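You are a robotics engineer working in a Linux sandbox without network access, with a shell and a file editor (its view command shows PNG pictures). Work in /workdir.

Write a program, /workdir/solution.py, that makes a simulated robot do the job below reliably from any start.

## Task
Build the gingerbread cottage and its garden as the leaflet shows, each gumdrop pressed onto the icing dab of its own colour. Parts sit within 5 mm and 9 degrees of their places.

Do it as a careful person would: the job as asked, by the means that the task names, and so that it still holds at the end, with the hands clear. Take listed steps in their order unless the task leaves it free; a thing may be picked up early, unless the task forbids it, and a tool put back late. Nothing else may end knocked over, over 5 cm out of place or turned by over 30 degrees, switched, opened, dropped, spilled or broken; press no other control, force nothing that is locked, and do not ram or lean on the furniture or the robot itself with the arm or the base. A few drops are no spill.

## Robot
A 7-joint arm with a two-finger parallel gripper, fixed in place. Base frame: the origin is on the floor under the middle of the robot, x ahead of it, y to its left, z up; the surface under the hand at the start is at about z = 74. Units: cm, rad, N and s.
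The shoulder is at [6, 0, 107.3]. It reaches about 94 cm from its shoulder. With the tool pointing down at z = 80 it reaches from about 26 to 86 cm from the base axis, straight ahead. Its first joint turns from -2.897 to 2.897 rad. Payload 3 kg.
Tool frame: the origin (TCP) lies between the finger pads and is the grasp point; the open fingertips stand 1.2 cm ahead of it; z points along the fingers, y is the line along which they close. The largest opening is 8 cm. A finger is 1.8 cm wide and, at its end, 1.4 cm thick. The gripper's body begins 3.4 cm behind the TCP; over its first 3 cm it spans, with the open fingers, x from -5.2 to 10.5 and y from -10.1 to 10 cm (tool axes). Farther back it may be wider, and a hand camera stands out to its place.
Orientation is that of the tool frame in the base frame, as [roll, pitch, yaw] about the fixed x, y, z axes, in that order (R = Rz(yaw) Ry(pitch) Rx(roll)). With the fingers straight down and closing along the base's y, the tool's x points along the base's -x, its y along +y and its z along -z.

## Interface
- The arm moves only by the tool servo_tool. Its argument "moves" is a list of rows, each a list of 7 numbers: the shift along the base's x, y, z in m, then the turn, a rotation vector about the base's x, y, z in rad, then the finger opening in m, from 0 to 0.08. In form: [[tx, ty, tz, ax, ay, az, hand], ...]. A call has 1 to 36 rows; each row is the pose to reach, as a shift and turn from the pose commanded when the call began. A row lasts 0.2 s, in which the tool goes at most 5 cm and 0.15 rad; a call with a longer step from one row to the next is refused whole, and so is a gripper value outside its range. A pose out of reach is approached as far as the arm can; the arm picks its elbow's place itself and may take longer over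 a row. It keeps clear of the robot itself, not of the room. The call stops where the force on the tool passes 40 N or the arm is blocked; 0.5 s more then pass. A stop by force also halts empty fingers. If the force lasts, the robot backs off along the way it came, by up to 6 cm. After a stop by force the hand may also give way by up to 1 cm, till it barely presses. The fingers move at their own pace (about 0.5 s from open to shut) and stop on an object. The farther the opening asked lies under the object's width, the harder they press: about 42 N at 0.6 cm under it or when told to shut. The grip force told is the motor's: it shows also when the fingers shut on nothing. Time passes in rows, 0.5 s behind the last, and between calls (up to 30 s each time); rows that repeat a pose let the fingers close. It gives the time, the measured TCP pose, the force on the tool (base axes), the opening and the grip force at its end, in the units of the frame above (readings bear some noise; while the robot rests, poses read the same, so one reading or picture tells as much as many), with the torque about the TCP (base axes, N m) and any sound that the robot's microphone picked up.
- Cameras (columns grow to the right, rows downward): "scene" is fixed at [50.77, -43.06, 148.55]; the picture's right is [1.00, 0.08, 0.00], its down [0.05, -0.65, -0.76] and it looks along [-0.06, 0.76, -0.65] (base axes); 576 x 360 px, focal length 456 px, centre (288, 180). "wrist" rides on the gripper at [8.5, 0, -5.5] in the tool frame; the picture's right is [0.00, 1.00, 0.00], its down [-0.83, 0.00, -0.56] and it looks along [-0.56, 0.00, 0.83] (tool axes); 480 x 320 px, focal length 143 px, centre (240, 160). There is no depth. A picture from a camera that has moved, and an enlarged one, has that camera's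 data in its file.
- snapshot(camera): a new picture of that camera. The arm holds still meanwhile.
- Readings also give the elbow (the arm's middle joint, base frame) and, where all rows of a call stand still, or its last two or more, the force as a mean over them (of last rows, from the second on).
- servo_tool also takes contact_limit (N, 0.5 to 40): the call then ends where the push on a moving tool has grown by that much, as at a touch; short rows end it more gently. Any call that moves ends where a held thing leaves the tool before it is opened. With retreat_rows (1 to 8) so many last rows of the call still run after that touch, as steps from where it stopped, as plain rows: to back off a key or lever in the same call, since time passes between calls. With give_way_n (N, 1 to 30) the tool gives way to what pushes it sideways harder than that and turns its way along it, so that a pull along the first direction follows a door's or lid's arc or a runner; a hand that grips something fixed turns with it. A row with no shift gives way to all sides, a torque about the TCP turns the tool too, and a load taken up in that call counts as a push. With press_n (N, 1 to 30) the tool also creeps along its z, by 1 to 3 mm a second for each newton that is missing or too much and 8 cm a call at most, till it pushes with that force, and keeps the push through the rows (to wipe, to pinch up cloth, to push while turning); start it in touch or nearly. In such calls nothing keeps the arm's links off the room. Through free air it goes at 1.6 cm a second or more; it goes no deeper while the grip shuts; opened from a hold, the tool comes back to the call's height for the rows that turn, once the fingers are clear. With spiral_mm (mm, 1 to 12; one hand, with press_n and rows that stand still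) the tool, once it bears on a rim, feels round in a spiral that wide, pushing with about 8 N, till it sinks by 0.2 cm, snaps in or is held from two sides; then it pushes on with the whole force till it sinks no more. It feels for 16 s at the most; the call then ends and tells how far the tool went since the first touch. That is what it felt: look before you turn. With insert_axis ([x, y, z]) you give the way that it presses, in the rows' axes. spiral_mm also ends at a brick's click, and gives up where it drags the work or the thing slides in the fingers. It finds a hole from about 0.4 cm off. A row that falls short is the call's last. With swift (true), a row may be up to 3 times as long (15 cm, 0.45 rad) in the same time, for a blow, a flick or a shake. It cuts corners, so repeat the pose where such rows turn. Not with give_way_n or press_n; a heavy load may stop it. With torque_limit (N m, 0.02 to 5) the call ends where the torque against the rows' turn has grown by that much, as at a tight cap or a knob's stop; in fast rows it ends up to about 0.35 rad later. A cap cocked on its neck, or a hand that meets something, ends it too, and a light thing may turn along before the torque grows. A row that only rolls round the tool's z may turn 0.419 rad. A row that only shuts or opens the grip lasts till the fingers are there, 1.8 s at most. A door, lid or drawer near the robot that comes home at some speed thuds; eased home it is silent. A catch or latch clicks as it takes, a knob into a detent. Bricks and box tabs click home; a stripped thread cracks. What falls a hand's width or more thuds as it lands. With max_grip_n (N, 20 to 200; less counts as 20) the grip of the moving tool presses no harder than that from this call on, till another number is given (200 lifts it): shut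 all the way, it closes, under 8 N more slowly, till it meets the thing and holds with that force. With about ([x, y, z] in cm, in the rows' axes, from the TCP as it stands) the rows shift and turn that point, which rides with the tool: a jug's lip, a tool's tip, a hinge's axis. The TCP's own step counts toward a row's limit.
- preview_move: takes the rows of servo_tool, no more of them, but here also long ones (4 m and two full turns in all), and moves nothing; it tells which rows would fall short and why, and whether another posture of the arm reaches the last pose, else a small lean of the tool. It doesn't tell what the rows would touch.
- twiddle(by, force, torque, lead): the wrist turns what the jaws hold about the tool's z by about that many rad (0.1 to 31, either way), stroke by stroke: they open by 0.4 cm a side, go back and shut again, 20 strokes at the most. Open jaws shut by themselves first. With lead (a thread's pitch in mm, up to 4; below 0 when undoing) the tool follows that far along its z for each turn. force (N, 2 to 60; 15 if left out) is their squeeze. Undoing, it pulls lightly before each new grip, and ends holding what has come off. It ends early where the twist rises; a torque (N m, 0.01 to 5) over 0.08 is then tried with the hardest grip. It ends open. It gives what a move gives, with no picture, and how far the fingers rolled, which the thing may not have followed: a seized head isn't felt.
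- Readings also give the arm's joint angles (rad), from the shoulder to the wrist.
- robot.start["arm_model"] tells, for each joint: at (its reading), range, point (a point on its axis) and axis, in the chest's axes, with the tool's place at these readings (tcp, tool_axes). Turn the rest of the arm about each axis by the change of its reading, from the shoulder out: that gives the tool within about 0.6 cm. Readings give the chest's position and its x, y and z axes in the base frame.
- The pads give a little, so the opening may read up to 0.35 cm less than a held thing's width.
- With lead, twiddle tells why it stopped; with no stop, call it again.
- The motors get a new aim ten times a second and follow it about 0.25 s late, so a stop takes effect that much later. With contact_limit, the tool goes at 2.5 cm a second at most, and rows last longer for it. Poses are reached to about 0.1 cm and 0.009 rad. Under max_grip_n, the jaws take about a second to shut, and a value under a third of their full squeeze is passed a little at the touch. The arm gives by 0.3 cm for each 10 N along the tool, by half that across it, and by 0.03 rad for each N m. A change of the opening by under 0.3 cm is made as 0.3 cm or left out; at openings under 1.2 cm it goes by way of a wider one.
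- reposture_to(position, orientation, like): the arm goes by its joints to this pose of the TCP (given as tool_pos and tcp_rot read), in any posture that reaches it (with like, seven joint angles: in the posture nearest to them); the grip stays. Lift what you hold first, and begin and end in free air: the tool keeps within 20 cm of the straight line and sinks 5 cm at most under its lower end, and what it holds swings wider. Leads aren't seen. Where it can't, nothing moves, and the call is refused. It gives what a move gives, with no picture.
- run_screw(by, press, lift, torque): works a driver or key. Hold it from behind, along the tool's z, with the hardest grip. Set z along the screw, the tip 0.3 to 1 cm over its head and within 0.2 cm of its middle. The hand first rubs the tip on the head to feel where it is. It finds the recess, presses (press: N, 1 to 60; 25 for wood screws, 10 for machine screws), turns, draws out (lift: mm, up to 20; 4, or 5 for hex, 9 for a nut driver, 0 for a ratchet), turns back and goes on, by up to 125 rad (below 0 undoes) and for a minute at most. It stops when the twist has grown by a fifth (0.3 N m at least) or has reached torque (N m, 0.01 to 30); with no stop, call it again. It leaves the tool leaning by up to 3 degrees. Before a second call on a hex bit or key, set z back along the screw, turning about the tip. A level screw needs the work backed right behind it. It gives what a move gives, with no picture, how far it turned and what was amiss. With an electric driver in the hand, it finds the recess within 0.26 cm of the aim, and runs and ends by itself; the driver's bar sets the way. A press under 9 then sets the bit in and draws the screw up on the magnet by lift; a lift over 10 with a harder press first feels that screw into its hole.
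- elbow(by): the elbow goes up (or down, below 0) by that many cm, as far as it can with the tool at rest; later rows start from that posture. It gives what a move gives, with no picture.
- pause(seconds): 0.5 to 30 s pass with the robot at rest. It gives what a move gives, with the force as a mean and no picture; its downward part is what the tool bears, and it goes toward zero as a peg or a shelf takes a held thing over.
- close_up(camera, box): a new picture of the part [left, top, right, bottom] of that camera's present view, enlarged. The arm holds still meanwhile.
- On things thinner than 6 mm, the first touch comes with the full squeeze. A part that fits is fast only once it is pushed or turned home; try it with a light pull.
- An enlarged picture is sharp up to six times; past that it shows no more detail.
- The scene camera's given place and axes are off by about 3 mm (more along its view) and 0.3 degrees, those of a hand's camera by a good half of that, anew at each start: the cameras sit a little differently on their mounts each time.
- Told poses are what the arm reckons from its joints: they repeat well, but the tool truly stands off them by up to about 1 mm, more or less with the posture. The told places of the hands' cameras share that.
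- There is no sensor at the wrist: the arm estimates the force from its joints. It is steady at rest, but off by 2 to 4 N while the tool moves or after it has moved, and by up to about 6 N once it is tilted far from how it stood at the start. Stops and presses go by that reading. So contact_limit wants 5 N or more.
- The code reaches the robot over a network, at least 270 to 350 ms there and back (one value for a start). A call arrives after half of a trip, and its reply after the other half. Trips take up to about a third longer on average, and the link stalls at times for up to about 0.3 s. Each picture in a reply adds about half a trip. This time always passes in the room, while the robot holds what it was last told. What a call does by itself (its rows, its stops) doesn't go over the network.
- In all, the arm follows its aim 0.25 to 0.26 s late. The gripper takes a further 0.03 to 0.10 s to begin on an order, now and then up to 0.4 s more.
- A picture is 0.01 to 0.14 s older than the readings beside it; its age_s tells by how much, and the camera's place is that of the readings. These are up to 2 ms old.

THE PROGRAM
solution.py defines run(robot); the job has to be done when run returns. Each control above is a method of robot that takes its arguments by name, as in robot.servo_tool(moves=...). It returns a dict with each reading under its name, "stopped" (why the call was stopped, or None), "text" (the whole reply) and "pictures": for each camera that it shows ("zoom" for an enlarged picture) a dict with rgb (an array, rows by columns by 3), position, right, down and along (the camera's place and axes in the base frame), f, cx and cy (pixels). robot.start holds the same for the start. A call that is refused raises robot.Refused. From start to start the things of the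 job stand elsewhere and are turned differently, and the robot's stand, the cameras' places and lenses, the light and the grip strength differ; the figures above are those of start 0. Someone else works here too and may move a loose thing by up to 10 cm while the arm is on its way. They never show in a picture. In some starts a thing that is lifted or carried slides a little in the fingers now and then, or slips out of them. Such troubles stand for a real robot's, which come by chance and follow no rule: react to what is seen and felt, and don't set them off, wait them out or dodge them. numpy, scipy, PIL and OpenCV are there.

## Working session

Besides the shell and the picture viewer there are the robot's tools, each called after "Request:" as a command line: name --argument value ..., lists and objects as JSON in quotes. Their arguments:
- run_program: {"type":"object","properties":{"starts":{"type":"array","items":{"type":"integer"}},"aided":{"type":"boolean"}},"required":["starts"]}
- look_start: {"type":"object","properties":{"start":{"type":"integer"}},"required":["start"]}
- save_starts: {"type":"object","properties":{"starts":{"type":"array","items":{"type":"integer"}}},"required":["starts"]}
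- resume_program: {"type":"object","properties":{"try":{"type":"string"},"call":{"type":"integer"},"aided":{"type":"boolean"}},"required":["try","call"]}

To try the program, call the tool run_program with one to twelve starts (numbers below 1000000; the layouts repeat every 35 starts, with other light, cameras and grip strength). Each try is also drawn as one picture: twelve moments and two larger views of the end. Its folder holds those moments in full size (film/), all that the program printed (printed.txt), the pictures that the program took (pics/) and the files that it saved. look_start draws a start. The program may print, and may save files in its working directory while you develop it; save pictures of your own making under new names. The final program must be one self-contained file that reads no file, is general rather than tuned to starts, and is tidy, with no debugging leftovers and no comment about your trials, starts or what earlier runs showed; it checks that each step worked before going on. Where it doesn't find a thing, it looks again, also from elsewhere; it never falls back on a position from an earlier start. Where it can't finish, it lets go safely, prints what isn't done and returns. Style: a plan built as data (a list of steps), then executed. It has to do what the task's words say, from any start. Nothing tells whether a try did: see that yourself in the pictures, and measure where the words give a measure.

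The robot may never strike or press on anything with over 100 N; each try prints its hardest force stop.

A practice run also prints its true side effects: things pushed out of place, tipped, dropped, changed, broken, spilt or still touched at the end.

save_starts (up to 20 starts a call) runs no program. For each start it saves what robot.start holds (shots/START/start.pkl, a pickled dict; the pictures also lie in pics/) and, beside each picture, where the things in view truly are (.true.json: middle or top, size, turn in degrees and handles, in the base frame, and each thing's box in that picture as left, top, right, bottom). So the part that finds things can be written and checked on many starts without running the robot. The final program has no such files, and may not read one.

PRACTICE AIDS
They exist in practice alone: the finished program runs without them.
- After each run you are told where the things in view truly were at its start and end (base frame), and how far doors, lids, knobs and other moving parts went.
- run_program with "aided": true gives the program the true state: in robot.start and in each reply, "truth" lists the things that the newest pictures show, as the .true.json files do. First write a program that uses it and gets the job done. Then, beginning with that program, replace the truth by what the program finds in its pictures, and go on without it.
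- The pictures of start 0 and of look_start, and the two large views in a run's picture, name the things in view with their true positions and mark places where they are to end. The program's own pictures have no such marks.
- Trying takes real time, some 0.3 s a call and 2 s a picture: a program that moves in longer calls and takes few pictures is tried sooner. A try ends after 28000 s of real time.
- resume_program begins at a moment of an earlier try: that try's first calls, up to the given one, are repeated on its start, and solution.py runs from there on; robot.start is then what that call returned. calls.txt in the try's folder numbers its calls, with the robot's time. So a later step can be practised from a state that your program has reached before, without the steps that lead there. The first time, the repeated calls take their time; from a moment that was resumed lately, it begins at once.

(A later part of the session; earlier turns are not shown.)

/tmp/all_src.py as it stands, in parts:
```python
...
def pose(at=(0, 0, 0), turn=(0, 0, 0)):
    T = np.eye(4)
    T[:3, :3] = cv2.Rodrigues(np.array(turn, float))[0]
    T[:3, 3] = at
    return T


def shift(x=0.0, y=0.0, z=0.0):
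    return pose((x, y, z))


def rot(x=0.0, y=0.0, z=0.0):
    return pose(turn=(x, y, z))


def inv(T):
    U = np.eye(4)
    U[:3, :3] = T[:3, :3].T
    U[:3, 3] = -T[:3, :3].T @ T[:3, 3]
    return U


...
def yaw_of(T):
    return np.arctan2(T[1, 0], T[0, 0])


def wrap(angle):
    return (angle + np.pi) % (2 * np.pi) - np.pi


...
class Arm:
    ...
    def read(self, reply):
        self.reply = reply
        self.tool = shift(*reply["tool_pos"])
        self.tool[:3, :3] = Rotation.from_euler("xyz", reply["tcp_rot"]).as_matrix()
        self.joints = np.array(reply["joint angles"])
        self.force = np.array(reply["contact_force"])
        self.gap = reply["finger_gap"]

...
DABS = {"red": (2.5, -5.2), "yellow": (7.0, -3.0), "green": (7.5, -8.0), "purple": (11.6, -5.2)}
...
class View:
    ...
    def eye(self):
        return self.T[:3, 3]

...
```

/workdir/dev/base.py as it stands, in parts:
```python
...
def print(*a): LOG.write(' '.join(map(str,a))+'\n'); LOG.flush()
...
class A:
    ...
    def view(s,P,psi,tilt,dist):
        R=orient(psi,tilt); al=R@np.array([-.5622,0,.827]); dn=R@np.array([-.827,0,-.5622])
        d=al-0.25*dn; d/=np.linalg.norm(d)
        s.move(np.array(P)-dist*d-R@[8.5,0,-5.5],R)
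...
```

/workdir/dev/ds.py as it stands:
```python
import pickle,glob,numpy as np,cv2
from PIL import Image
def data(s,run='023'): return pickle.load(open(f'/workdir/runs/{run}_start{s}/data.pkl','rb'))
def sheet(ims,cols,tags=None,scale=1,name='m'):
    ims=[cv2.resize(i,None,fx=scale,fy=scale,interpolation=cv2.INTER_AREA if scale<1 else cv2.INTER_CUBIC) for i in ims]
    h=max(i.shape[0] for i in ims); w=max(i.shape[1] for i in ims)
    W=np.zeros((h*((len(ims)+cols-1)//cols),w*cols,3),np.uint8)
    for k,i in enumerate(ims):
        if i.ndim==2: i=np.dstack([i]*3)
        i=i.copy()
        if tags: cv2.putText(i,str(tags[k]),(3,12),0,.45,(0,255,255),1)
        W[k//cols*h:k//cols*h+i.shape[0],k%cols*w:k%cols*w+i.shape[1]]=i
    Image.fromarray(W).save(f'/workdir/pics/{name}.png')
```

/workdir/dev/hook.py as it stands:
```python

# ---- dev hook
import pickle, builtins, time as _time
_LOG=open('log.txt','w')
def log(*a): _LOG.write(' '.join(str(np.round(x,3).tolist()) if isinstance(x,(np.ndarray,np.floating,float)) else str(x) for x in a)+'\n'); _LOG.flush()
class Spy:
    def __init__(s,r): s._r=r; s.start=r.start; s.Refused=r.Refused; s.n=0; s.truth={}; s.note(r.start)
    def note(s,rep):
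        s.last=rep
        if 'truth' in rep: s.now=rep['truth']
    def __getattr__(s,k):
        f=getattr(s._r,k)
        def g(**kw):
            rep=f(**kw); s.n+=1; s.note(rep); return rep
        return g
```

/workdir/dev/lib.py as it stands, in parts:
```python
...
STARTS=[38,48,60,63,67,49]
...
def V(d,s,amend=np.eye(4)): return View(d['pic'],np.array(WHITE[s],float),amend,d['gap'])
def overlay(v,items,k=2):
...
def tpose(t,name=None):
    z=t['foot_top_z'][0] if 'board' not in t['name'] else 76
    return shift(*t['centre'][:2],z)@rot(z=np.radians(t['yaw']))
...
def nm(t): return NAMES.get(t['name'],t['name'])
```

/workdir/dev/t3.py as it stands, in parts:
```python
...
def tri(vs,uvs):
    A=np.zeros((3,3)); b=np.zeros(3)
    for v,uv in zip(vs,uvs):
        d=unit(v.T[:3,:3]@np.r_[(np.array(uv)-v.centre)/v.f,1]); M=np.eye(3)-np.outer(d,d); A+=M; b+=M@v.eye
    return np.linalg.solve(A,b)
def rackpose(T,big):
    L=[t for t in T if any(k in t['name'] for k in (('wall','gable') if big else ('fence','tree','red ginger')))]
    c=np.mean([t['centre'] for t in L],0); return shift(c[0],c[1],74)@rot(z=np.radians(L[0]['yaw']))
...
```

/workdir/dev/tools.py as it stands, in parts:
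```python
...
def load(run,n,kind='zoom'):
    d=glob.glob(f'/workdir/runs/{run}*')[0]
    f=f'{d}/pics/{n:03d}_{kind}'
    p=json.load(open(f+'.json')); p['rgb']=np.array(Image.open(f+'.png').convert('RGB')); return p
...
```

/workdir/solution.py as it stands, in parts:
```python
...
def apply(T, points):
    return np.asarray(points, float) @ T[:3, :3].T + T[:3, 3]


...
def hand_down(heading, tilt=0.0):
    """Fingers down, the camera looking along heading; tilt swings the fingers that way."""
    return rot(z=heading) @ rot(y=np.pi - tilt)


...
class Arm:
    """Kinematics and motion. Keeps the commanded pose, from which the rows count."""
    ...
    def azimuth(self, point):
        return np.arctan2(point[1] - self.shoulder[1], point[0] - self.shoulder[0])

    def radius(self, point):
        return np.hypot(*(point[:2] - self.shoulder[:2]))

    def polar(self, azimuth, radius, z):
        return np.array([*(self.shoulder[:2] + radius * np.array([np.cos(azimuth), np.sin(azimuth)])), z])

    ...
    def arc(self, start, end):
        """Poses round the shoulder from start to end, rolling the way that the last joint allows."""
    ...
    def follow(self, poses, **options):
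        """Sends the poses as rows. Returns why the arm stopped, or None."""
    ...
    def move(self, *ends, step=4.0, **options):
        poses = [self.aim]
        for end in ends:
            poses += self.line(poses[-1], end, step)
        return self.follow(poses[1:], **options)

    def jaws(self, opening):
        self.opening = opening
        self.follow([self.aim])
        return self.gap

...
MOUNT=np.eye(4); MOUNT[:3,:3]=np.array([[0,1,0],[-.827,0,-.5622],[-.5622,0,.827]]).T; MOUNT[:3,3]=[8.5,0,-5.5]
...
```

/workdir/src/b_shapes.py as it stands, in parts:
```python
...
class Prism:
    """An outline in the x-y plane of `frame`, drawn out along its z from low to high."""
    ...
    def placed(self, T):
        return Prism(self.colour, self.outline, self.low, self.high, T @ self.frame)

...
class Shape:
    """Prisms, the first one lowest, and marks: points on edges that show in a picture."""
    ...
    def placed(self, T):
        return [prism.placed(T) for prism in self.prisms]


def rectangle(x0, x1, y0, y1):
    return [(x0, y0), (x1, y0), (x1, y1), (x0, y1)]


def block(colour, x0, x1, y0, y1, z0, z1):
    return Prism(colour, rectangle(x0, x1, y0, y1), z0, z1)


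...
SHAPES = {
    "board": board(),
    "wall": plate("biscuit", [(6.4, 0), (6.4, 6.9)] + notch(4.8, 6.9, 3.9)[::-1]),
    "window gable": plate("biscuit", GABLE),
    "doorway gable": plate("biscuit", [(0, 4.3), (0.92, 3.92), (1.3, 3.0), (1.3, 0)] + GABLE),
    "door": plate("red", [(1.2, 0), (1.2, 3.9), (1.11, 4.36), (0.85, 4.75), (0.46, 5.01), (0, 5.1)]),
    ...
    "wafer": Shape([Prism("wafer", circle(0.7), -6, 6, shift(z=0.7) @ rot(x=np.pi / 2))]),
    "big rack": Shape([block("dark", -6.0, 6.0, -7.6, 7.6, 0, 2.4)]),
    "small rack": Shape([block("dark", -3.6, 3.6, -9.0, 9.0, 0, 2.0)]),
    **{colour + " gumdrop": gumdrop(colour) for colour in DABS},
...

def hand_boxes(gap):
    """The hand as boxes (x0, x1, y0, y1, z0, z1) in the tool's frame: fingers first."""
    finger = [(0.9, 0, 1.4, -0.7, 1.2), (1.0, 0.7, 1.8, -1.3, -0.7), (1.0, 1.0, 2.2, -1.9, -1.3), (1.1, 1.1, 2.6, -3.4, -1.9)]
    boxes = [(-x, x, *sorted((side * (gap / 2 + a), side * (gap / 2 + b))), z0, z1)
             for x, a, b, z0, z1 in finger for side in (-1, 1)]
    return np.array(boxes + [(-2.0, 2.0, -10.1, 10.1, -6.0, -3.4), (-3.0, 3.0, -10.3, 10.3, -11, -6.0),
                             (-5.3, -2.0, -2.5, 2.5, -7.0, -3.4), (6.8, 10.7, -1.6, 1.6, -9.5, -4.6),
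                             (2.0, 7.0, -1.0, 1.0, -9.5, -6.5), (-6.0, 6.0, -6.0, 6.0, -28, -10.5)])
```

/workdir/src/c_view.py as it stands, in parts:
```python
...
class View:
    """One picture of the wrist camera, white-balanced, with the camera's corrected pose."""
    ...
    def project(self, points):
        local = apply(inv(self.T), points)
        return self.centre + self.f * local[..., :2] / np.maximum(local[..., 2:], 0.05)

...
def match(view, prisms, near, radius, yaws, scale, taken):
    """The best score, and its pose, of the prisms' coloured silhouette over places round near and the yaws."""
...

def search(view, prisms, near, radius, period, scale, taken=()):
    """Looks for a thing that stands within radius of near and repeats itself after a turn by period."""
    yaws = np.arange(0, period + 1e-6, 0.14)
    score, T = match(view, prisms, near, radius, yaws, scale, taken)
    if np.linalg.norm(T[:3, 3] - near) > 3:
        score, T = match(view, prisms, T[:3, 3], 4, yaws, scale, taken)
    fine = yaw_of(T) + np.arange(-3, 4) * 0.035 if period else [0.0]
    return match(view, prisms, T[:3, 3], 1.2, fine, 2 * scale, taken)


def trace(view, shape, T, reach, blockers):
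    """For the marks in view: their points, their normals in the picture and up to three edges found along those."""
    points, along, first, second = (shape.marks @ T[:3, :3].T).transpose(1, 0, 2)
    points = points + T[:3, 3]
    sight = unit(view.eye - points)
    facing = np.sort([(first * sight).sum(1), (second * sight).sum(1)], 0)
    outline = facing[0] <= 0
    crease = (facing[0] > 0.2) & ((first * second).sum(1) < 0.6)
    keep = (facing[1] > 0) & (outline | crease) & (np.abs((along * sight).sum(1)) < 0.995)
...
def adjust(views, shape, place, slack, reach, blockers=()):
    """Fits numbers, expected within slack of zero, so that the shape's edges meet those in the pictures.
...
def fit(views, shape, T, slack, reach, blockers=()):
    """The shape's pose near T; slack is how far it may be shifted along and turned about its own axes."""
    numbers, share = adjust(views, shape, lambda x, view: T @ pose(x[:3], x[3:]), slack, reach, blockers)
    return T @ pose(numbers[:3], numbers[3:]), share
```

View /workdir/pics/m.png

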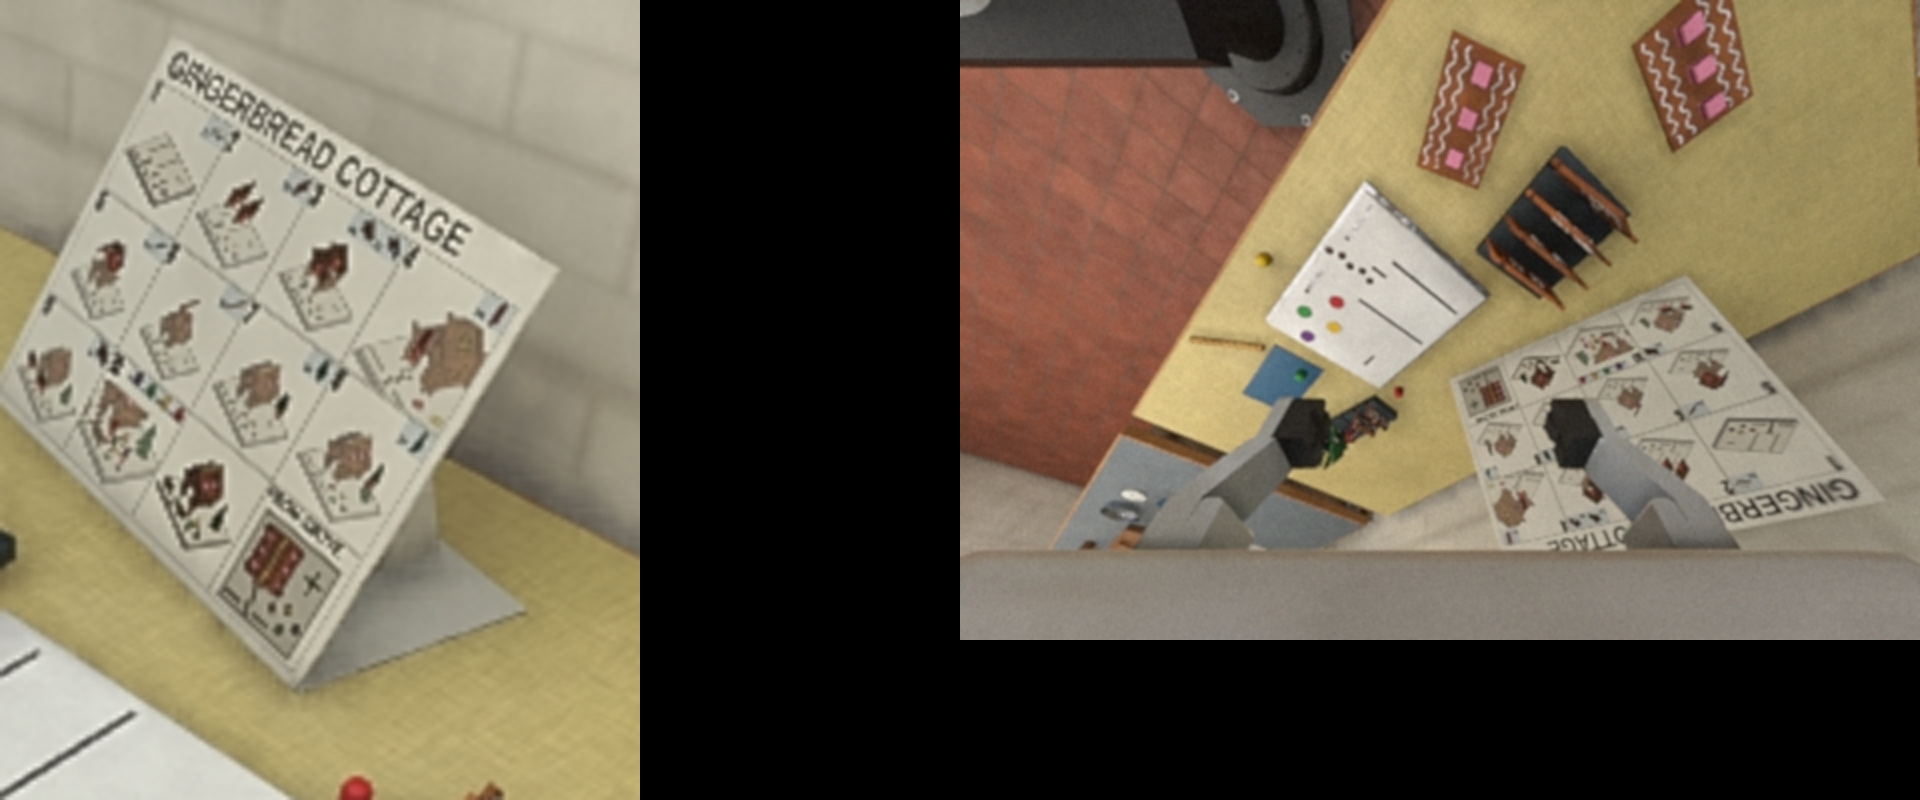

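```bash
cd /workdir/dev; cat > t4.py <<'E'
from t3 import *
st=pickle.load(open('/workdir/shots/0/start.pkl','rb'))
S,W=[View(st['pictures'][k],np.ones(3),np.eye(4),8) for k in ('scene','wrist')]
s=lambda u,v:(290+u/4-.5,v/4-.5); w=lambda u,v:((u-960)/2-.5,v/2-.5)
def onz(v,uv,z):
    d=v.T[:3,:3]@np.r_[(np.array(uv)-v.centre)/v.f,1]; return v.eye+d*(z-v.eye[2])/d[2]
TL=tri([S,W],[s(172,37),w(1884,499)]); BR=tri([S,W],[s(298,684),w(1451,380)]); BL=onz(W,w(1687,277),BR[2])
print(TL,BR,BL,np.linalg.norm(BR-BL),np.linalg.norm(TL-BL),TL-BL,np.degrees(np.arctan2(np.linalg.norm((TL-BL)[:2]),(TL-BL)[2])),np.linalg.norm(onz(S,s(526,611),74)-BR))
TR=onz(S,s(559,269),TL[2]); print(TR,np.linalg.norm(TR-TL),TR-BR)
E
python3 t4.py
```

```text
[ 53.181  91.412 100.076] [63.317 48.965 74.055] [41.363 84.888 74.055] 42.10036491527172 29.314375187747693 [11.818  6.524 26.021] 27.41910167828607 17.854632321025846
[ 75.513  55.521 100.076] 42.27180348172772 [12.197  6.556 26.021]
```

```bash
cd /workdir; python3 - <<'E'
s=open('src/b_shapes.py').read()
s=s.replace('''block("dark", -6.0, 6.0, -7.6, 7.6, 0, 2.4)''','''block("dark", -6.45, 6.45, -8.0, 8.0, 0, 2.0)''').replace('''block("dark", -3.6, 3.6, -9.0, 9.0, 0, 2.0)]),''','''block("dark", -3.7, 3.7, -8.9, 8.9, 0, 2.0)]),
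    "leaflet": Shape([Prism("paper", rectangle(-21, 21, 0, 29.7), -0.3, 0, rot(x=1.09))], pitch=1.0),''')
s=s.replace('''

def hand_boxes''','''RACKS = {
    "big rack": [("wall", -5.7), ("wall", -1.9), ("window gable", 1.9), ("doorway gable", 5.7)],
    "small rack": [("forked tree", -7.2), ("pointed tree", -3.6), ("door", 0), ("fence", 3.6), ("fence", 7.2)],
}


def hand_boxes''')
open('src/b_shapes.py','w').write(s)
s=open('src/c_view.py').read()
a=s.index("def search("); b=s.index("def trace(")
s=s[:a]+'''def search(view, prisms, near, radius, yaws, scale, taken=()):
    """Looks for a thing that stands within radius of near, but not where `taken` rules it out."""
    score, T = match(view, prisms, near, radius, yaws, scale, taken)
    if np.linalg.norm(T[:3, 3] - near) > 3:
        score, T = match(view, prisms, T[:3, 3], 4, yaws, scale, taken)
    fine = yaw_of(T) + np.arange(-3, 4) * 0.035 if len(yaws) > 1 else yaws
    return match(view, prisms, T[:3, 3], 1.2, fine, 2 * scale, taken)


'''+s[b:]
open('src/c_view.py','w').write(s)
E
cd dev; cat > t5.py <<'E'
from t3 import *
import time
FULL=np.arange(0,2*np.pi,.14); HALF=FULL[:23]
for s in STARTS:
    D,T=data(s); B=tpose([t for t in T if 'board' in t['name']][0])
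    W=[V(d,s) for d in D if d['tag']=='wide']; SV=[V(d,s) for d in D if d['tag']=='survey']
    o=''
    for rk,k in (('big rack',2),('small rack',0)):
        R=rackpose(T,rk[0]=='b'); pr=SHAPES[rk].prisms+[p for n,y in RACKS[rk] for p in SHAPES[n].placed(shift(0,y,.8))]
        for v in (W[k],SV[k]):
            t0=time.time(); sc,F=search(v,pr,np.r_[v.eye[:2],74],22,FULL,2)
            o+=f' {rk[:3]} {sc:.2f} {np.linalg.norm((F-R)[:2,3]):.1f} {wrap(yaw_of(F)-yaw_of(R)):.2f} t{time.time()-t0:.1f}'
    az=np.arctan2(B[1,3],B[0,3]-6)
    sc,F=search(W[1],[Prism('paper',rectangle(-21,21,0,4),-.3,0,rot(x=1.09))],np.r_[B[:2,3]+24*np.array([np.cos(az),np.sin(az)]),74],12,az-np.pi/2+np.arange(-5,6)*.14,1.5)
    F2,q=fit(W[1:2],SHAPES['leaflet'],F,[2,2,.05,.003,.003,.1],2)
    F3,q3=fit(W,SHAPES['leaflet'],F2,[2,2,.05,.003,.003,.1],2)
    print(s,o,'leaf',round(sc,2),(inv(F2)@F)[:2,3],round(q,2),(inv(F3)@F2)[:2,3],round(q3,2))
    for t in T:
        n=nm(t)
        if n in('roof','wafer') or 'gum' in n:
            R=tpose(t); o=n.ljust(15); k=2 if n=='roof' else 0; yaws=[0] if 'gum' in n else HALF
            others=[(np.array(u['centre']),6) for u in T if u is not t and nm(u)==n]+[(B[:3,3],12)]
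            ov=min([V(d,s) for d in D if d['tag']=='over '+t['name']],key=lambda v:np.linalg.norm(v.project(R[:3,3])-[240,160]))
            for v,near,rad,scale in ((W[k],np.r_[W[k].eye[:2],74],34,3),(SV[k],np.r_[SV[k].eye[:2],74],34,4),(ov,np.r_[R[:2,3]+[4,3],74],12,5)):
                t0=time.time(); sc,F=search(v,SHAPES[n].prisms,near,rad,yaws,scale,others)
                o+=f' | {sc:.2f} {np.linalg.norm((F-R)[:2,3]):.1f}'
                sc,F_=search(v,SHAPES[n].prisms,near,rad,yaws,scale,others+[(R[:3,3],8 if 'gum' not in n else 4.5)]); o+=f' ({sc:.2f}) t{(time.time()-t0)/2:.1f}'
            F2,q=fit([ov],SHAPES[n],F,[.5,.5,.05 if n=='roof' else .3,.002,.002,.05],.6)
            print('   ',o,(inv(R)@F2)[:3,3],round(q,2))
E
python3 t5.py
```

```text
38  big 0.68 0.1 0.02 t0.2 big 0.75 0.3 0.02 t0.2 sma 0.25 15.8 2.63 t0.3 sma 0.25 14.4 2.66 t0.3 leaf 0.52 [-0.254 -0.491] 0.92 [0.25 0.02] 0.83
    roof            | 0.65 0.3 (0.35) t0.2 | 0.68 0.3 (0.37) t0.2 | 0.84 0.4 (0.41) t0.2 [ 0.248 -0.253  0.085] 0.94
    roof            | 0.69 0.3 (0.37) t0.2 | 0.73 0.2 (0.38) t0.2 | 0.85 0.2 (0.38) t0.2 [ 0.133 -0.208  0.08 ] 0.93
    wafer           | 0.75 0.2 (0.54) t0.1 | 0.76 0.3 (0.56) t0.1 | 0.81 0.1 (0.57) t0.1 [-0.172  0.037  0.197] 0.84
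    red gumdrop     | 0.52 15.8 (0.52) t0.0 | 0.52 20.9 (0.52) t0.0 | 0.83 0.4 (0.53) t0.0 [-0.349 -0.062  0.628] 1.0
    yellow gumdrop  | 0.67 0.3 (0.52) t0.0 | 0.71 0.2 (0.53) t0.0 | 0.80 0.1 (0.53) t0.0 [ 0.114 -0.086  0.326] 0.97
    green gumdrop   | 0.75 0.8 (0.52) t0.0 | 0.80 0.7 (0.52) t0.0 | 0.86 0.1 (0.52) t0.0 [-0.059  0.035  0.36 ] 1.0
    purple gumdrop  | 0.66 0.4 (0.52) t0.0 | 0.74 0.3 (0.52) t0.0 | 0.86 0.1 (0.52) t0.0 [0.141 0.047 0.735] 1.0
48  big 0.64 0.3 -0.03 t0.2 big 0.70 0.1 -0.03 t0.2 sma 0.58 0.5 -0.03 t0.3 sma 0.67 0.2 -0.03 t0.3 leaf 0.58 [ 0.827 -0.206] 0.79 [-0.029  0.032] 0.82
    roof            | 0.67 0.2 (0.36) t0.2 | 0.73 0.3 (0.38) t0.2 | 0.81 0.3 (0.40) t0.2 [-0.014 -0.272 -0.093] 0.94
    roof            | 0.59 0.2 (0.36) t0.2 | 0.64 0.2 (0.36) t0.2 | 0.81 0.1 (0.39) t0.2 [ 0.017  0.075 -0.088] 0.94
    wafer           | 0.75 0.4 (0.58) t0.1 | 0.79 0.3 (0.58) t0.1 | 0.86 0.2 (0.59) t0.1 [ 0.185 -0.062  0.136] 0.82
    red gumdrop     | 0.68 0.2 (0.53) t0.0 | 0.76 0.2 (0.53) t0.0 | 0.83 0.3 (0.52) t0.0 [-0.081 -0.244  0.218] 1.0
    yellow gumdrop  | 0.75 0.3 (0.52) t0.0 | 0.64 0.4 (0.53) t0.0 | 0.84 0.2 (0.53) t0.0 [ 0.107 -0.17   0.157] 0.81
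    green gumdrop   | 0.63 0.3 (0.53) t0.0 | 0.70 0.3 (0.53) t0.0 | 0.83 0.2 (0.53) t0.0 [0.171 0.13  0.367] 1.0
    purple gumdrop  | 0.69 0.3 (0.53) t0.0 | 0.77 0.3 (0.53) t0.0 | 0.88 0.2 (0.53) t0.0 [-0.003  0.226  0.342] 1.0
60  big 0.71 0.1 -0.02 t0.2 big 0.77 0.1 -0.02 t0.2 sma 0.64 0.2 0.00 t0.3 sma 0.72 0.2 0.00 t0.3 leaf 0.53 [-0.182 -0.382] 0.88 [ 1.792 -0.071] 0.96
    roof            | 0.75 0.1 (0.39) t0.1 | 0.81 0.0 (0.40) t0.2 | 0.86 0.0 (0.40) t0.2 [ 0.024 -0.024 -0.025] 0.96
    roof            | 0.74 0.1 (0.38) t0.2 | 0.78 0.1 (0.40) t0.2 | 0.85 0.2 (0.39) t0.2 [ 0.166  0.175 -0.013] 0.96
    wafer           | 0.76 0.2 (0.55) t0.1 | 0.79 0.2 (0.55) t0.1 | 0.80 0.2 (0.56) t0.1 [-0.119  0.142  0.059] 0.91
    red gumdrop     | 0.73 0.1 (0.54) t0.0 | 0.74 0.1 (0.54) t0.0 | 0.86 0.1 (0.52) t0.0 [0.038 0.058 0.545] 1.0
    yellow gumdrop  | 0.56 0.4 (0.54) t0.0 | 0.54 34.3 (0.54) t0.0 | 0.81 0.1 (0.52) t0.0 [-0.043  0.114  0.189] 0.94
    green gumdrop   | 0.78 0.2 (0.53) t0.0 | 0.83 0.2 (0.52) t0.0 | 0.86 0.1 (0.53) t0.0 [ 0.099 -0.099  0.482] 1.0
    purple gumdrop  | 0.76 0.1 (0.53) t0.0 | 0.83 0.2 (0.54) t0.0 | 0.90 0.2 (0.53) t0.0 [0.188 0.049 0.604] 1.0
63  big 0.62 0.4 0.00 t0.2 big 0.70 0.4 0.00 t0.2 sma 0.45 0.3 0.00 t0.3 sma 0.49 0.3 0.00 t0.3 leaf 0.57 [-0.048 -0.472] 1.0 [ 0.005 -0.002] 0.99
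    roof            | 0.75 0.1 (0.39) t0.2 | 0.78 0.2 (0.40) t0.2 | 0.86 0.2 (0.40) t0.2 [-0.192  0.03  -0.045] 0.94
    roof            | 0.73 0.3 (0.39) t0.2 | 0.77 0.2 (0.40) t0.2 | 0.79 0.2 (0.40) t0.2 [-0.049 -0.21  -0.045] 0.96
    wafer           | 0.76 0.2 (0.52) t0.1 | 0.77 0.3 (0.50) t0.1 | 0.83 0.1 (0.56) t0.1 [-0.042  0.01  -0.064] 0.83
    red gumdrop     | 0.69 0.2 (0.53) t0.0 | 0.77 0.2 (0.53) t0.0 | 0.86 0.1 (0.53) t0.0 [ 0.067 -0.14   0.564] 1.0
    yellow gumdrop  | 0.74 0.3 (0.53) t0.0 | 0.78 0.3 (0.53) t0.0 | 0.83 0.2 (0.53) t0.0 [-0.088 -0.157  0.222] 0.84
    green gumdrop   | 0.68 0.3 (0.53) t0.0 | 0.78 0.3 (0.52) t0.0 | 0.90 0.1 (0.53) t0.0 [ 0.125 -0.019  0.587] 1.0
67  big 0.69 0.1 -0.02 t0.2 big 0.76 0.1 -0.02 t0.2 sma 0.64 0.2 -0.02 t0.3 sma 0.72 0.2 -0.02 t0.3 leaf 0.49 [-0.326  0.083] 0.03 [ 0.149 -0.11 ] 0.03
    roof            | 0.76 0.2 (0.37) t0.2 | 0.80 0.1 (0.40) t0.2 | 0.86 0.2 (0.39) t0.2 [ 0.222  0.041 -0.016] 0.94
    roof            | 0.74 0.2 (0.39) t0.2 | 0.77 0.1 (0.40) t0.2 | 0.81 0.1 (0.41) t0.2 [ 0.153  0.038 -0.005] 0.96
    wafer           | 0.78 0.4 (0.56) t0.1 | 0.79 0.3 (0.57) t0.1 | 0.80 0.4 (0.58) t0.1 [-0.026  0.143 -0.052] 0.88
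    red gumdrop     | 0.67 0.2 (0.53) t0.0 | 0.75 0.1 (0.53) t0.0 | 0.86 0.1 (0.49) t0.0 [-0.035  0.161  0.526] 1.0
    yellow gumdrop  | 0.52 13.2 (0.52) t0.0 | 0.69 0.2 (0.53) t0.0 | 0.79 0.1 (0.53) t0.0 [0.059 0.092 0.051] 0.91
    green gumdrop   | 0.78 0.3 (0.52) t0.0 | 0.81 0.4 (0.52) t0.0 | 0.87 0.2 (0.53) t0.0 [-0.164  0.088  0.342] 1.0
49  big 0.72 0.1 -0.02 t0.2 big 0.77 0.0 -0.02 t0.2 sma 0.66 0.2 0.00 t0.3 sma 0.72 0.2 0.00 t0.3 leaf 0.61 [-0.21  -0.145] 0.78 [ 0.079 -0.036] 0.79
    roof            | 0.78 0.1 (0.38) t0.1 | 0.81 0.1 (0.38) t0.2 | 0.85 0.1 (0.40) t0.2 [ 0.029 -0.074 -0.035] 0.95
    roof            | 0.71 0.1 (0.40) t0.2 | 0.73 0.1 (0.41) t0.2 | 0.86 0.3 (0.40) t0.2 [ 0.025  0.251 -0.03 ] 0.97
    wafer           | 0.50 23.0 (0.50) t0.1 | 0.51 15.1 (0.51) t0.1 | 0.83 0.1 (0.58) t0.1 [-0.028  0.131 -0.055] 0.94
    red gumdrop     | 0.54 42.8 (0.54) t0.0 | 0.53 43.4 (0.53) t0.0 | 0.87 0.1 (0.54) t0.0 [-0.075 -0.039  0.557] 1.0
    yellow gumdrop  | 0.76 0.1 (0.53) t0.0 | 0.80 0.2 (0.53) t0.0 | 0.83 0.2 (0.53) t0.0 [-0.059  0.194  0.209] 1.0
    green gumdrop   | 0.79 0.1 (0.54) t0.0 | 0.82 0.1 (0.53) t0.0 | 0.87 0.1 (0.54) t0.0 [0.035 0.112 0.25 ] 0.97
```

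```bash
cd /workdir; cat > dev/d3.py <<'E'
def run(robot):
    robot=Spy(robot); arm=Arm(robot); D=[]
    T=list(robot.start['truth'])
    def zoom(tag,P,rad):
        q=apply(inv(arm.tool@MOUNT),P); u=240+143.4*q[0]/q[2]; v=160+143.4*q[1]/q[2]; h=min(160,143.4*rad/q[2])
        u=np.clip(u,1.5*h,480-1.5*h); v=np.clip(v,h,320-h)
        r=robot.close_up(camera='wrist',box=[u-1.5*h,v-h,u+1.5*h,v+h]); D.append(dict(tag=tag,pic=r['pictures']['zoom'],gap=arm.gap,tool=arm.tool.copy(),truth=r['truth'])); return r
    def say(tag): log(tag,arm.tool[2,3],arm.aim[2,3],arm.force,arm.gap,arm.reply['finger_force'],arm.reply['stopped'],[l for l in arm.reply['text'].split('\n') if 'heard' in l])
    b=[t for t in T if 'board' in t['name']][0]
    B=shift(*b['centre'][:2],76)@rot(z=np.radians(b['yaw']))
    az=arm.azimuth(B[:3,3])
    arm.follow(arm.arc(arm.aim,shift(*arm.polar(az-.45,55,95))@hand_down(az-.45)))
    r=robot.snapshot(camera='wrist'); T+=r['truth']
    zoom('pads8',arm.tool[:3,3],4.5)
    arm.jaws(3); zoom('pads3',arm.tool[:3,3],2.2)
    arm.jaws(4)
    for col,push in (('red',0),('yellow',.2),('green',.45),('purple',.9)):
        t=[t for t in T if col+' gum' in t['name']]
        if not t: continue
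        t=t[0]; c=np.array(t['centre']); a=arm.azimuth(c); tl=.3 if arm.radius(c)>76 else 0
        G=shift(c[0],c[1],t['foot_top_z'][0]+1.45+tl)@hand_down(a,tl)
        arm.follow(arm.arc(arm.aim,shift(z=12)@G)); arm.move(shift(z=2)@G); zoom('side '+col,c,1.6)
        arm.move(G); arm.jaws(1.75); say('grip'); arm.move(shift(z=14)@G); zoom('held '+col,arm.tool[:3,3],2.2)
        P=shift(*apply(B,[*DABS[col],1.45+tl]))@hand_down(az,tl)
        arm.follow(arm.arc(arm.aim,shift(z=12)@P)); arm.move(shift(z=.6)@P); say('above')
        for d in np.arange(.3,-push-.01,-.15):
            arm.move(shift(z=d)@P); say(f'{col} {d:.2f}')
        arm.move(P); say('back')
        arm.jaws(4); r=zoom('placed '+col,apply(B,[*DABS[col],1]),2.5); log([t for t in r['truth'] if col+' gum' in t['name']])
        arm.jaws(1.75); say('regrip')
        for d in (.15,.3,.5,.8,1.2):
            arm.move(shift(z=d)@P); say(f'pull {d}')
        r=zoom('pulled '+col,apply(B,[*DABS[col],1]),2.5); log([(t['name'],t['centre']) for t in r['truth'] if col+' gum' in t['name'] or 'board' in t['name']])
        arm.move(shift(z=.1)@P,contact_limit=6); arm.jaws(4); arm.move(shift(z=14)@P)
    pickle.dump((D,B),open('data.pkl','wb'))
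E
cat src/*.py dev/hook.py dev/d3.py > solution.py
```

```text
(no output)
```

Request:
run_program --starts '[60]' --aided true

```text
start 60: the program ran to its end; ended at 98 s after 85 calls; force stops 0; side effects: none; picture: runs/025_start60/film.png
truly, at the start (base frame, cm): iced cake board middle [46.6, 54.2, 75.1], turned -39.0 degrees; gingerbread side wall middle [28.7, 70.6, 78.2], turned 47.0 degrees; doorway gable middle [23.2, 75.9, 79.7], turned 47.0 degrees; gingerbread roof panel middle [15.0, 58.2, 75.0], turned 57.0 degrees; gingerbread fence middle [63.2, 41.2, 76.9], turned 58.0 degrees; gingerbread side wall middle [31.5, 68.0, 78.2], turned 47.0 degrees; window gable middle [26.0, 73.3, 79.7], turned 47.0 degrees; gingerbread roof panel middle [7.0, 73.7, 75.0], turned -53.0 degrees; gingerbread fence middle [66.3, 39.3, 76.9], turned 58.0 degrees; forked tree half middle [75.5, 33.6, 78.8], turned 58.0 degrees; pointed tree half middle [72.4, 35.5, 79.1], turned 58.0 degrees; red gingerbread door middle [69.3, 37.4, 77.3], turned 58.0 degrees; wafer roll middle [63.5, 9.3, 74.7], turned -89.0 degrees; red gumdrop middle [37.4, 34.5, 75.0], turned -15.0 degrees; yellow gumdrop middle [29.6, 37.8, 75.0], turned -78.0 degrees; green gumdrop middle [55.6, 35.1, 75.5], turned 48.0 degrees
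truly, at the end (base frame, cm): iced cake board middle [46.6, 54.2, 75.1], turned -39.0 degrees; gingerbread side wall middle [28.7, 70.6, 78.2], turned 47.0 degrees; doorway gable middle [23.2, 75.9, 79.7], turned 47.0 degrees; gingerbread roof panel middle [15.0, 58.2, 75.0], turned 57.0 degrees; gingerbread fence middle [63.2, 41.2, 76.9], turned 58.0 degrees; gingerbread side wall middle [31.5, 68.0, 78.2], turned 47.0 degrees; window gable middle [26.0, 73.3, 79.7], turned 47.0 degrees; gingerbread roof panel middle [7.0, 73.7, 75.0], turned -53.0 degrees; gingerbread fence middle [66.3, 39.3, 76.9], turned 58.0 degrees; forked tree half middle [75.5, 33.6, 78.8], turned 58.0 degrees; pointed tree half middle [72.4, 35.5, 79.1], turned 58.0 degrees; red gingerbread door middle [69.3, 37.4, 77.3], turned 58.0 degrees; wafer roll middle [63.5, 9.3, 74.7], turned -89.0 degrees; red gumdrop middle [45.2, 48.6, 77.3], turned -8.0 degrees; green gumdrop middle [47.3, 43.3, 77.3], turned 64.0 degrees; blue sweet tile middle [59.8, 27.4, 74.5], turned -40.0 degrees
```

```bash
cd /workdir; cut -c1-200 runs/025_start60/log.txt; cd dev; python3 - <<'E'
from lib import *
D,B=data(60,'025')
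sheet([d['pic']['rgb'] for d in D[:9]],3,[d['tag'] for d in D])
E
```

```text
grip 75.47 75.45 [-0.1, 0.1, 0.7] 1.97 12.7 None []
above 78.04 78.05 [-1.0, 1.5, -0.3] 1.97 12.5 None []
red 0.30 77.79 77.75 [-0.4, 1.1, -0.3] 1.97 12.5 None []
red 0.15 77.77 77.6 [-1.4, 0.1, 3.8] 1.97 12.6 None []
red 0.00 77.76 77.45 [-2.2, -0.8, 6.0] 1.97 13.0 None []
back 77.76 77.45 [-2.2, -0.9, 6.0] 1.97 13.0 None []
[{'name': 'red gumdrop', 'centre': [45.2, 48.6, 77.3], 'size': [2.1, 2.1, 2.0], 'yaw': -8.0, 'tilt': 0, 'foot_top_z': [76.3, 78.3]}]
regrip 77.78 77.45 [-1.0, 2.1, -0.3] 1.97 12.6 None []
pull 0.15 77.77 77.6 [-1.5, 1.4, 3.4] 1.97 12.3 None []
pull 0.3 77.78 77.75 [-1.2, 1.8, 0.3] 1.97 12.5 None []
pull 0.5 77.93 77.95 [-0.6, 1.9, -0.2] 1.97 12.7 None []
pull 0.8 78.28 78.25 [-0.5, 1.9, -1.4] 1.97 12.7 None []
pull 1.2 78.7 78.65 [0.4, 1.3, -0.6] 1.97 12.7 None []
[('iced cake board', [46.6, 54.2, 75.1]), ('red gumdrop', [45.2, 48.6, 78.2])]
grip 75.47 75.45 [0.9, 0.2, 0.2] 1.78 0.1 None []
above 77.91 78.05 [0.3, 1.3, 1.2] 1.78 0.1 None []
yellow 0.30 77.78 77.75 [0.1, 1.1, 0.0] 1.78 0.1 None []
yellow 0.15 77.61 77.6 [0.4, 1.0, 0.0] 1.78 0.0 None []
yellow 0.00 77.47 77.45 [0.1, 1.2, -0.4] 1.78 0.1 None []
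yellow -0.15 77.46 77.3 [-1.1, -0.1, 3.8] 1.78 0.1 None []
back 77.47 77.45 [-0.1, 1.1, 0.3] 1.78 0.1 None []
[{'name': 'yellow gumdrop', 'centre': [32.8, 33.5, 75.0], 'size': [2.1, 2.1, 2.0], 'yaw': -77.0, 'tilt': 0, 'foot_top_z': [74.0, 75.9]}]
regrip 77.47 77.45 [0.1, 1.2, -0.4] 1.78 0.1 None []
pull 0.15 77.58 77.6 [0.2, 0.4, -0.6] 1.78 0.1 None []
pull 0.3 77.7 77.75 [0.5, 0.9, -0.6] 1.78 0.0 None []
pull 0.5 77.98 77.95 [-0.1, 1.2, -1.2] 1.78 0.0 None []
pull 0.8 78.27 78.25 [0.6, 2.6, -0.2] 1.78 0.0 None []
pull 1.2 78.65 78.65 [-0.3, 0.6, -1.2] 1.78 0.1 None []
[('iced cake board', [46.6, 54.2, 75.1]), ('yellow gumdrop', [32.8, 33.5, 75.0])]
grip 75.96 75.95 [-0.4, 0.4, 0.4] 1.97 12.8 None []
above 78.02 78.05 [-1.3, 0.8, 0.6] 1.97 12.9 None []
green 0.30 77.81 77.75 [-0.4, 0.9, 1.0] 1.97 12.3 None []
green 0.15 77.79 77.6 [-1.0, 0.0, 5.1] 1.97 13.1 None []
green 0.00 77.78 77.45 [-0.2, -0.7, 7.2] 1.97 12.9 None []
green -0.15 77.77 77.3 [-2.6, -1.9, 11.4] 1.97 12.5 None []
green -0.30 77.76 77.15 [-1.9, -2.7, 13.4] 1.97 13.1 None []
green -0.45 77.61 77.0 [-2.6, -2.8, 13.4] 2.02 13.7 None []
back 77.6 77.45 [-1.4, -0.7, 5.3] 1.99 13.2 None []
[{'name': 'green gumdrop', 'centre': [47.4, 43.3, 77.3], 'size': [2.1, 2.1, 2.0], 'yaw': 64.0, 'tilt': 0, 'foot_top_z': [76.3, 78.3]}]
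regrip 77.61 77.45 [-0.6, 0.7, 0.8] 1.99 12.7 None []
pull 0.15 77.61 77.6 [-0.7, 0.7, 0.8] 1.99 13.2 None []
pull 0.3 77.7 77.75 [-0.1, 1.1, 1.1] 1.99 13.0 None []
pull 0.5 77.93 77.95 [-0.4, 1.1, 0.1] 1.99 12.7 None []
pull 0.8 78.25 78.25 [0.3, 1.0, 0.0] 1.99 13.2 None []
pull 1.2 78.65 78.65 [-0.3, 0.9, -0.8] 1.99 13.0 None []
[('iced cake board', [46.6, 54.2, 75.1]), ('green gumdrop', [47.3, 43.3, 78.4])]
```

View /workdir/pics/m.png

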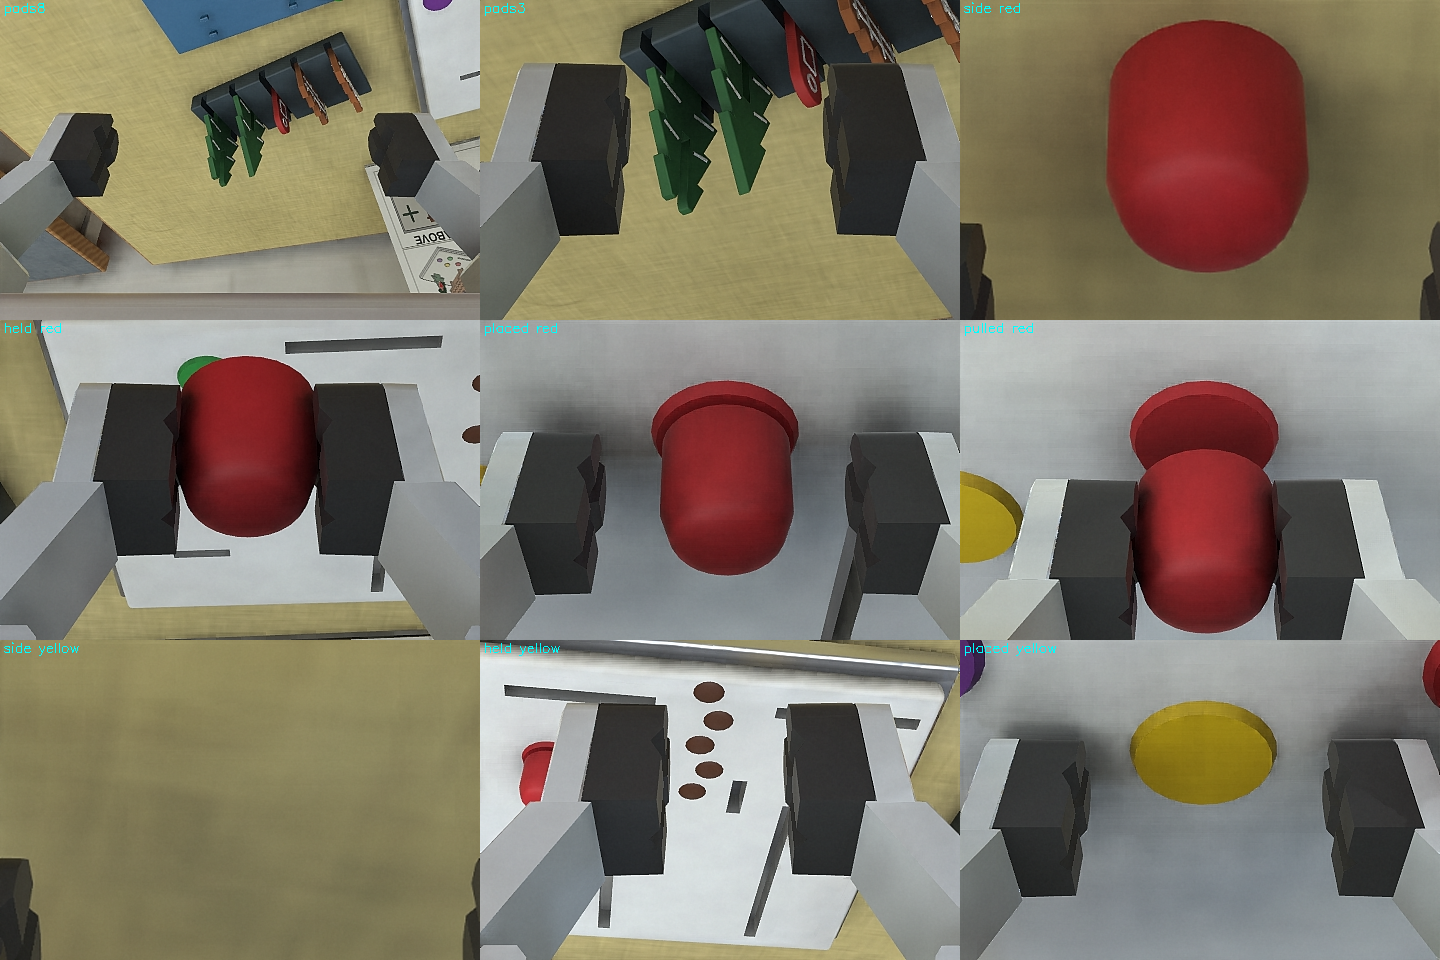

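```bash
cd /workdir/dev; cat > t6.py <<'E'
from t3 import *
def pads(gap,x0=.9,w=.95,z0=-.6,z1=1.2): return Shape([block('dark',-x0,x0,*sorted((s*gap/2,s*(gap/2+w))),z0,z1) for s in (-1,1)],pitch=.15)
def cal(v,gap,**k):
    v.hand=[]
    return adjust([v],pads(gap,**k),lambda x,view:inv(pose(x[:3],x[3:]).copy()) if 0 else view.told@inv(pose(x[:3],x[3:]))@inv(MOUNT),[.15,.15,.15,.002,.002,.002],.4)
if __name__=='__main__':
    D,B=data(60,'025'); ims=[]
    for d in (D[0],D[1],D[7]):
        v=V(d,60); x,q=cal(v,d['gap']); print(d['gap'],x,q)
        ims.append(overlay(v,[(pads(d['gap']),v.told@inv(pose(x[:3],x[3:]))@inv(MOUNT))],1.6))
    X=[]
    for s in range(35):
        st=pickle.load(open(f'/workdir/shots/{s}/start.pkl','rb'))
        x,q=cal(View(st['pictures']['wrist'],np.array([200,200,195.]),np.eye(4),8),8); X.append([*x,q])
    X=np.array(X); print(X.mean(0),X.std(0),np.median(X,0))
    d=D[2]; v=V(d,60); x,q=cal(V(D[1],60),D[1]['gap']); v=V(d,60,pose(x[:3],x[3:])); t=[t for t in d['truth'] if 'red gum' in t['name']][0]
    F,q=fit([v],SHAPES['red gumdrop'],tpose(t),[.3,.3,.01,.001,.001,.001],.4); print(inv(tpose(t))@F[:,3],q)
    ims.append(overlay(v,[(SHAPES['red gumdrop'],F)],1.6))
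    sheet(ims,2)
E
python3 t6.py
```

```text
7.99 [-0.111 -0.003 -0.075 -0.    -0.     0.   ] 0.55
3.0 [-0.106  0.004 -0.053 -0.    -0.     0.   ] 0.6916666666666667
1.78 [-0.106 -0.016 -0.093 -0.    -0.     0.   ] 0.6416666666666667
[-0.024  0.003 -0.076 -0.     0.     0.     0.642] [0.075 0.081 0.158 0.    0.    0.    0.059] [-0.024 -0.015 -0.089  0.     0.     0.     0.642]
[0.136 0.009 0.001 1.   ] 0.4418604651162791
```

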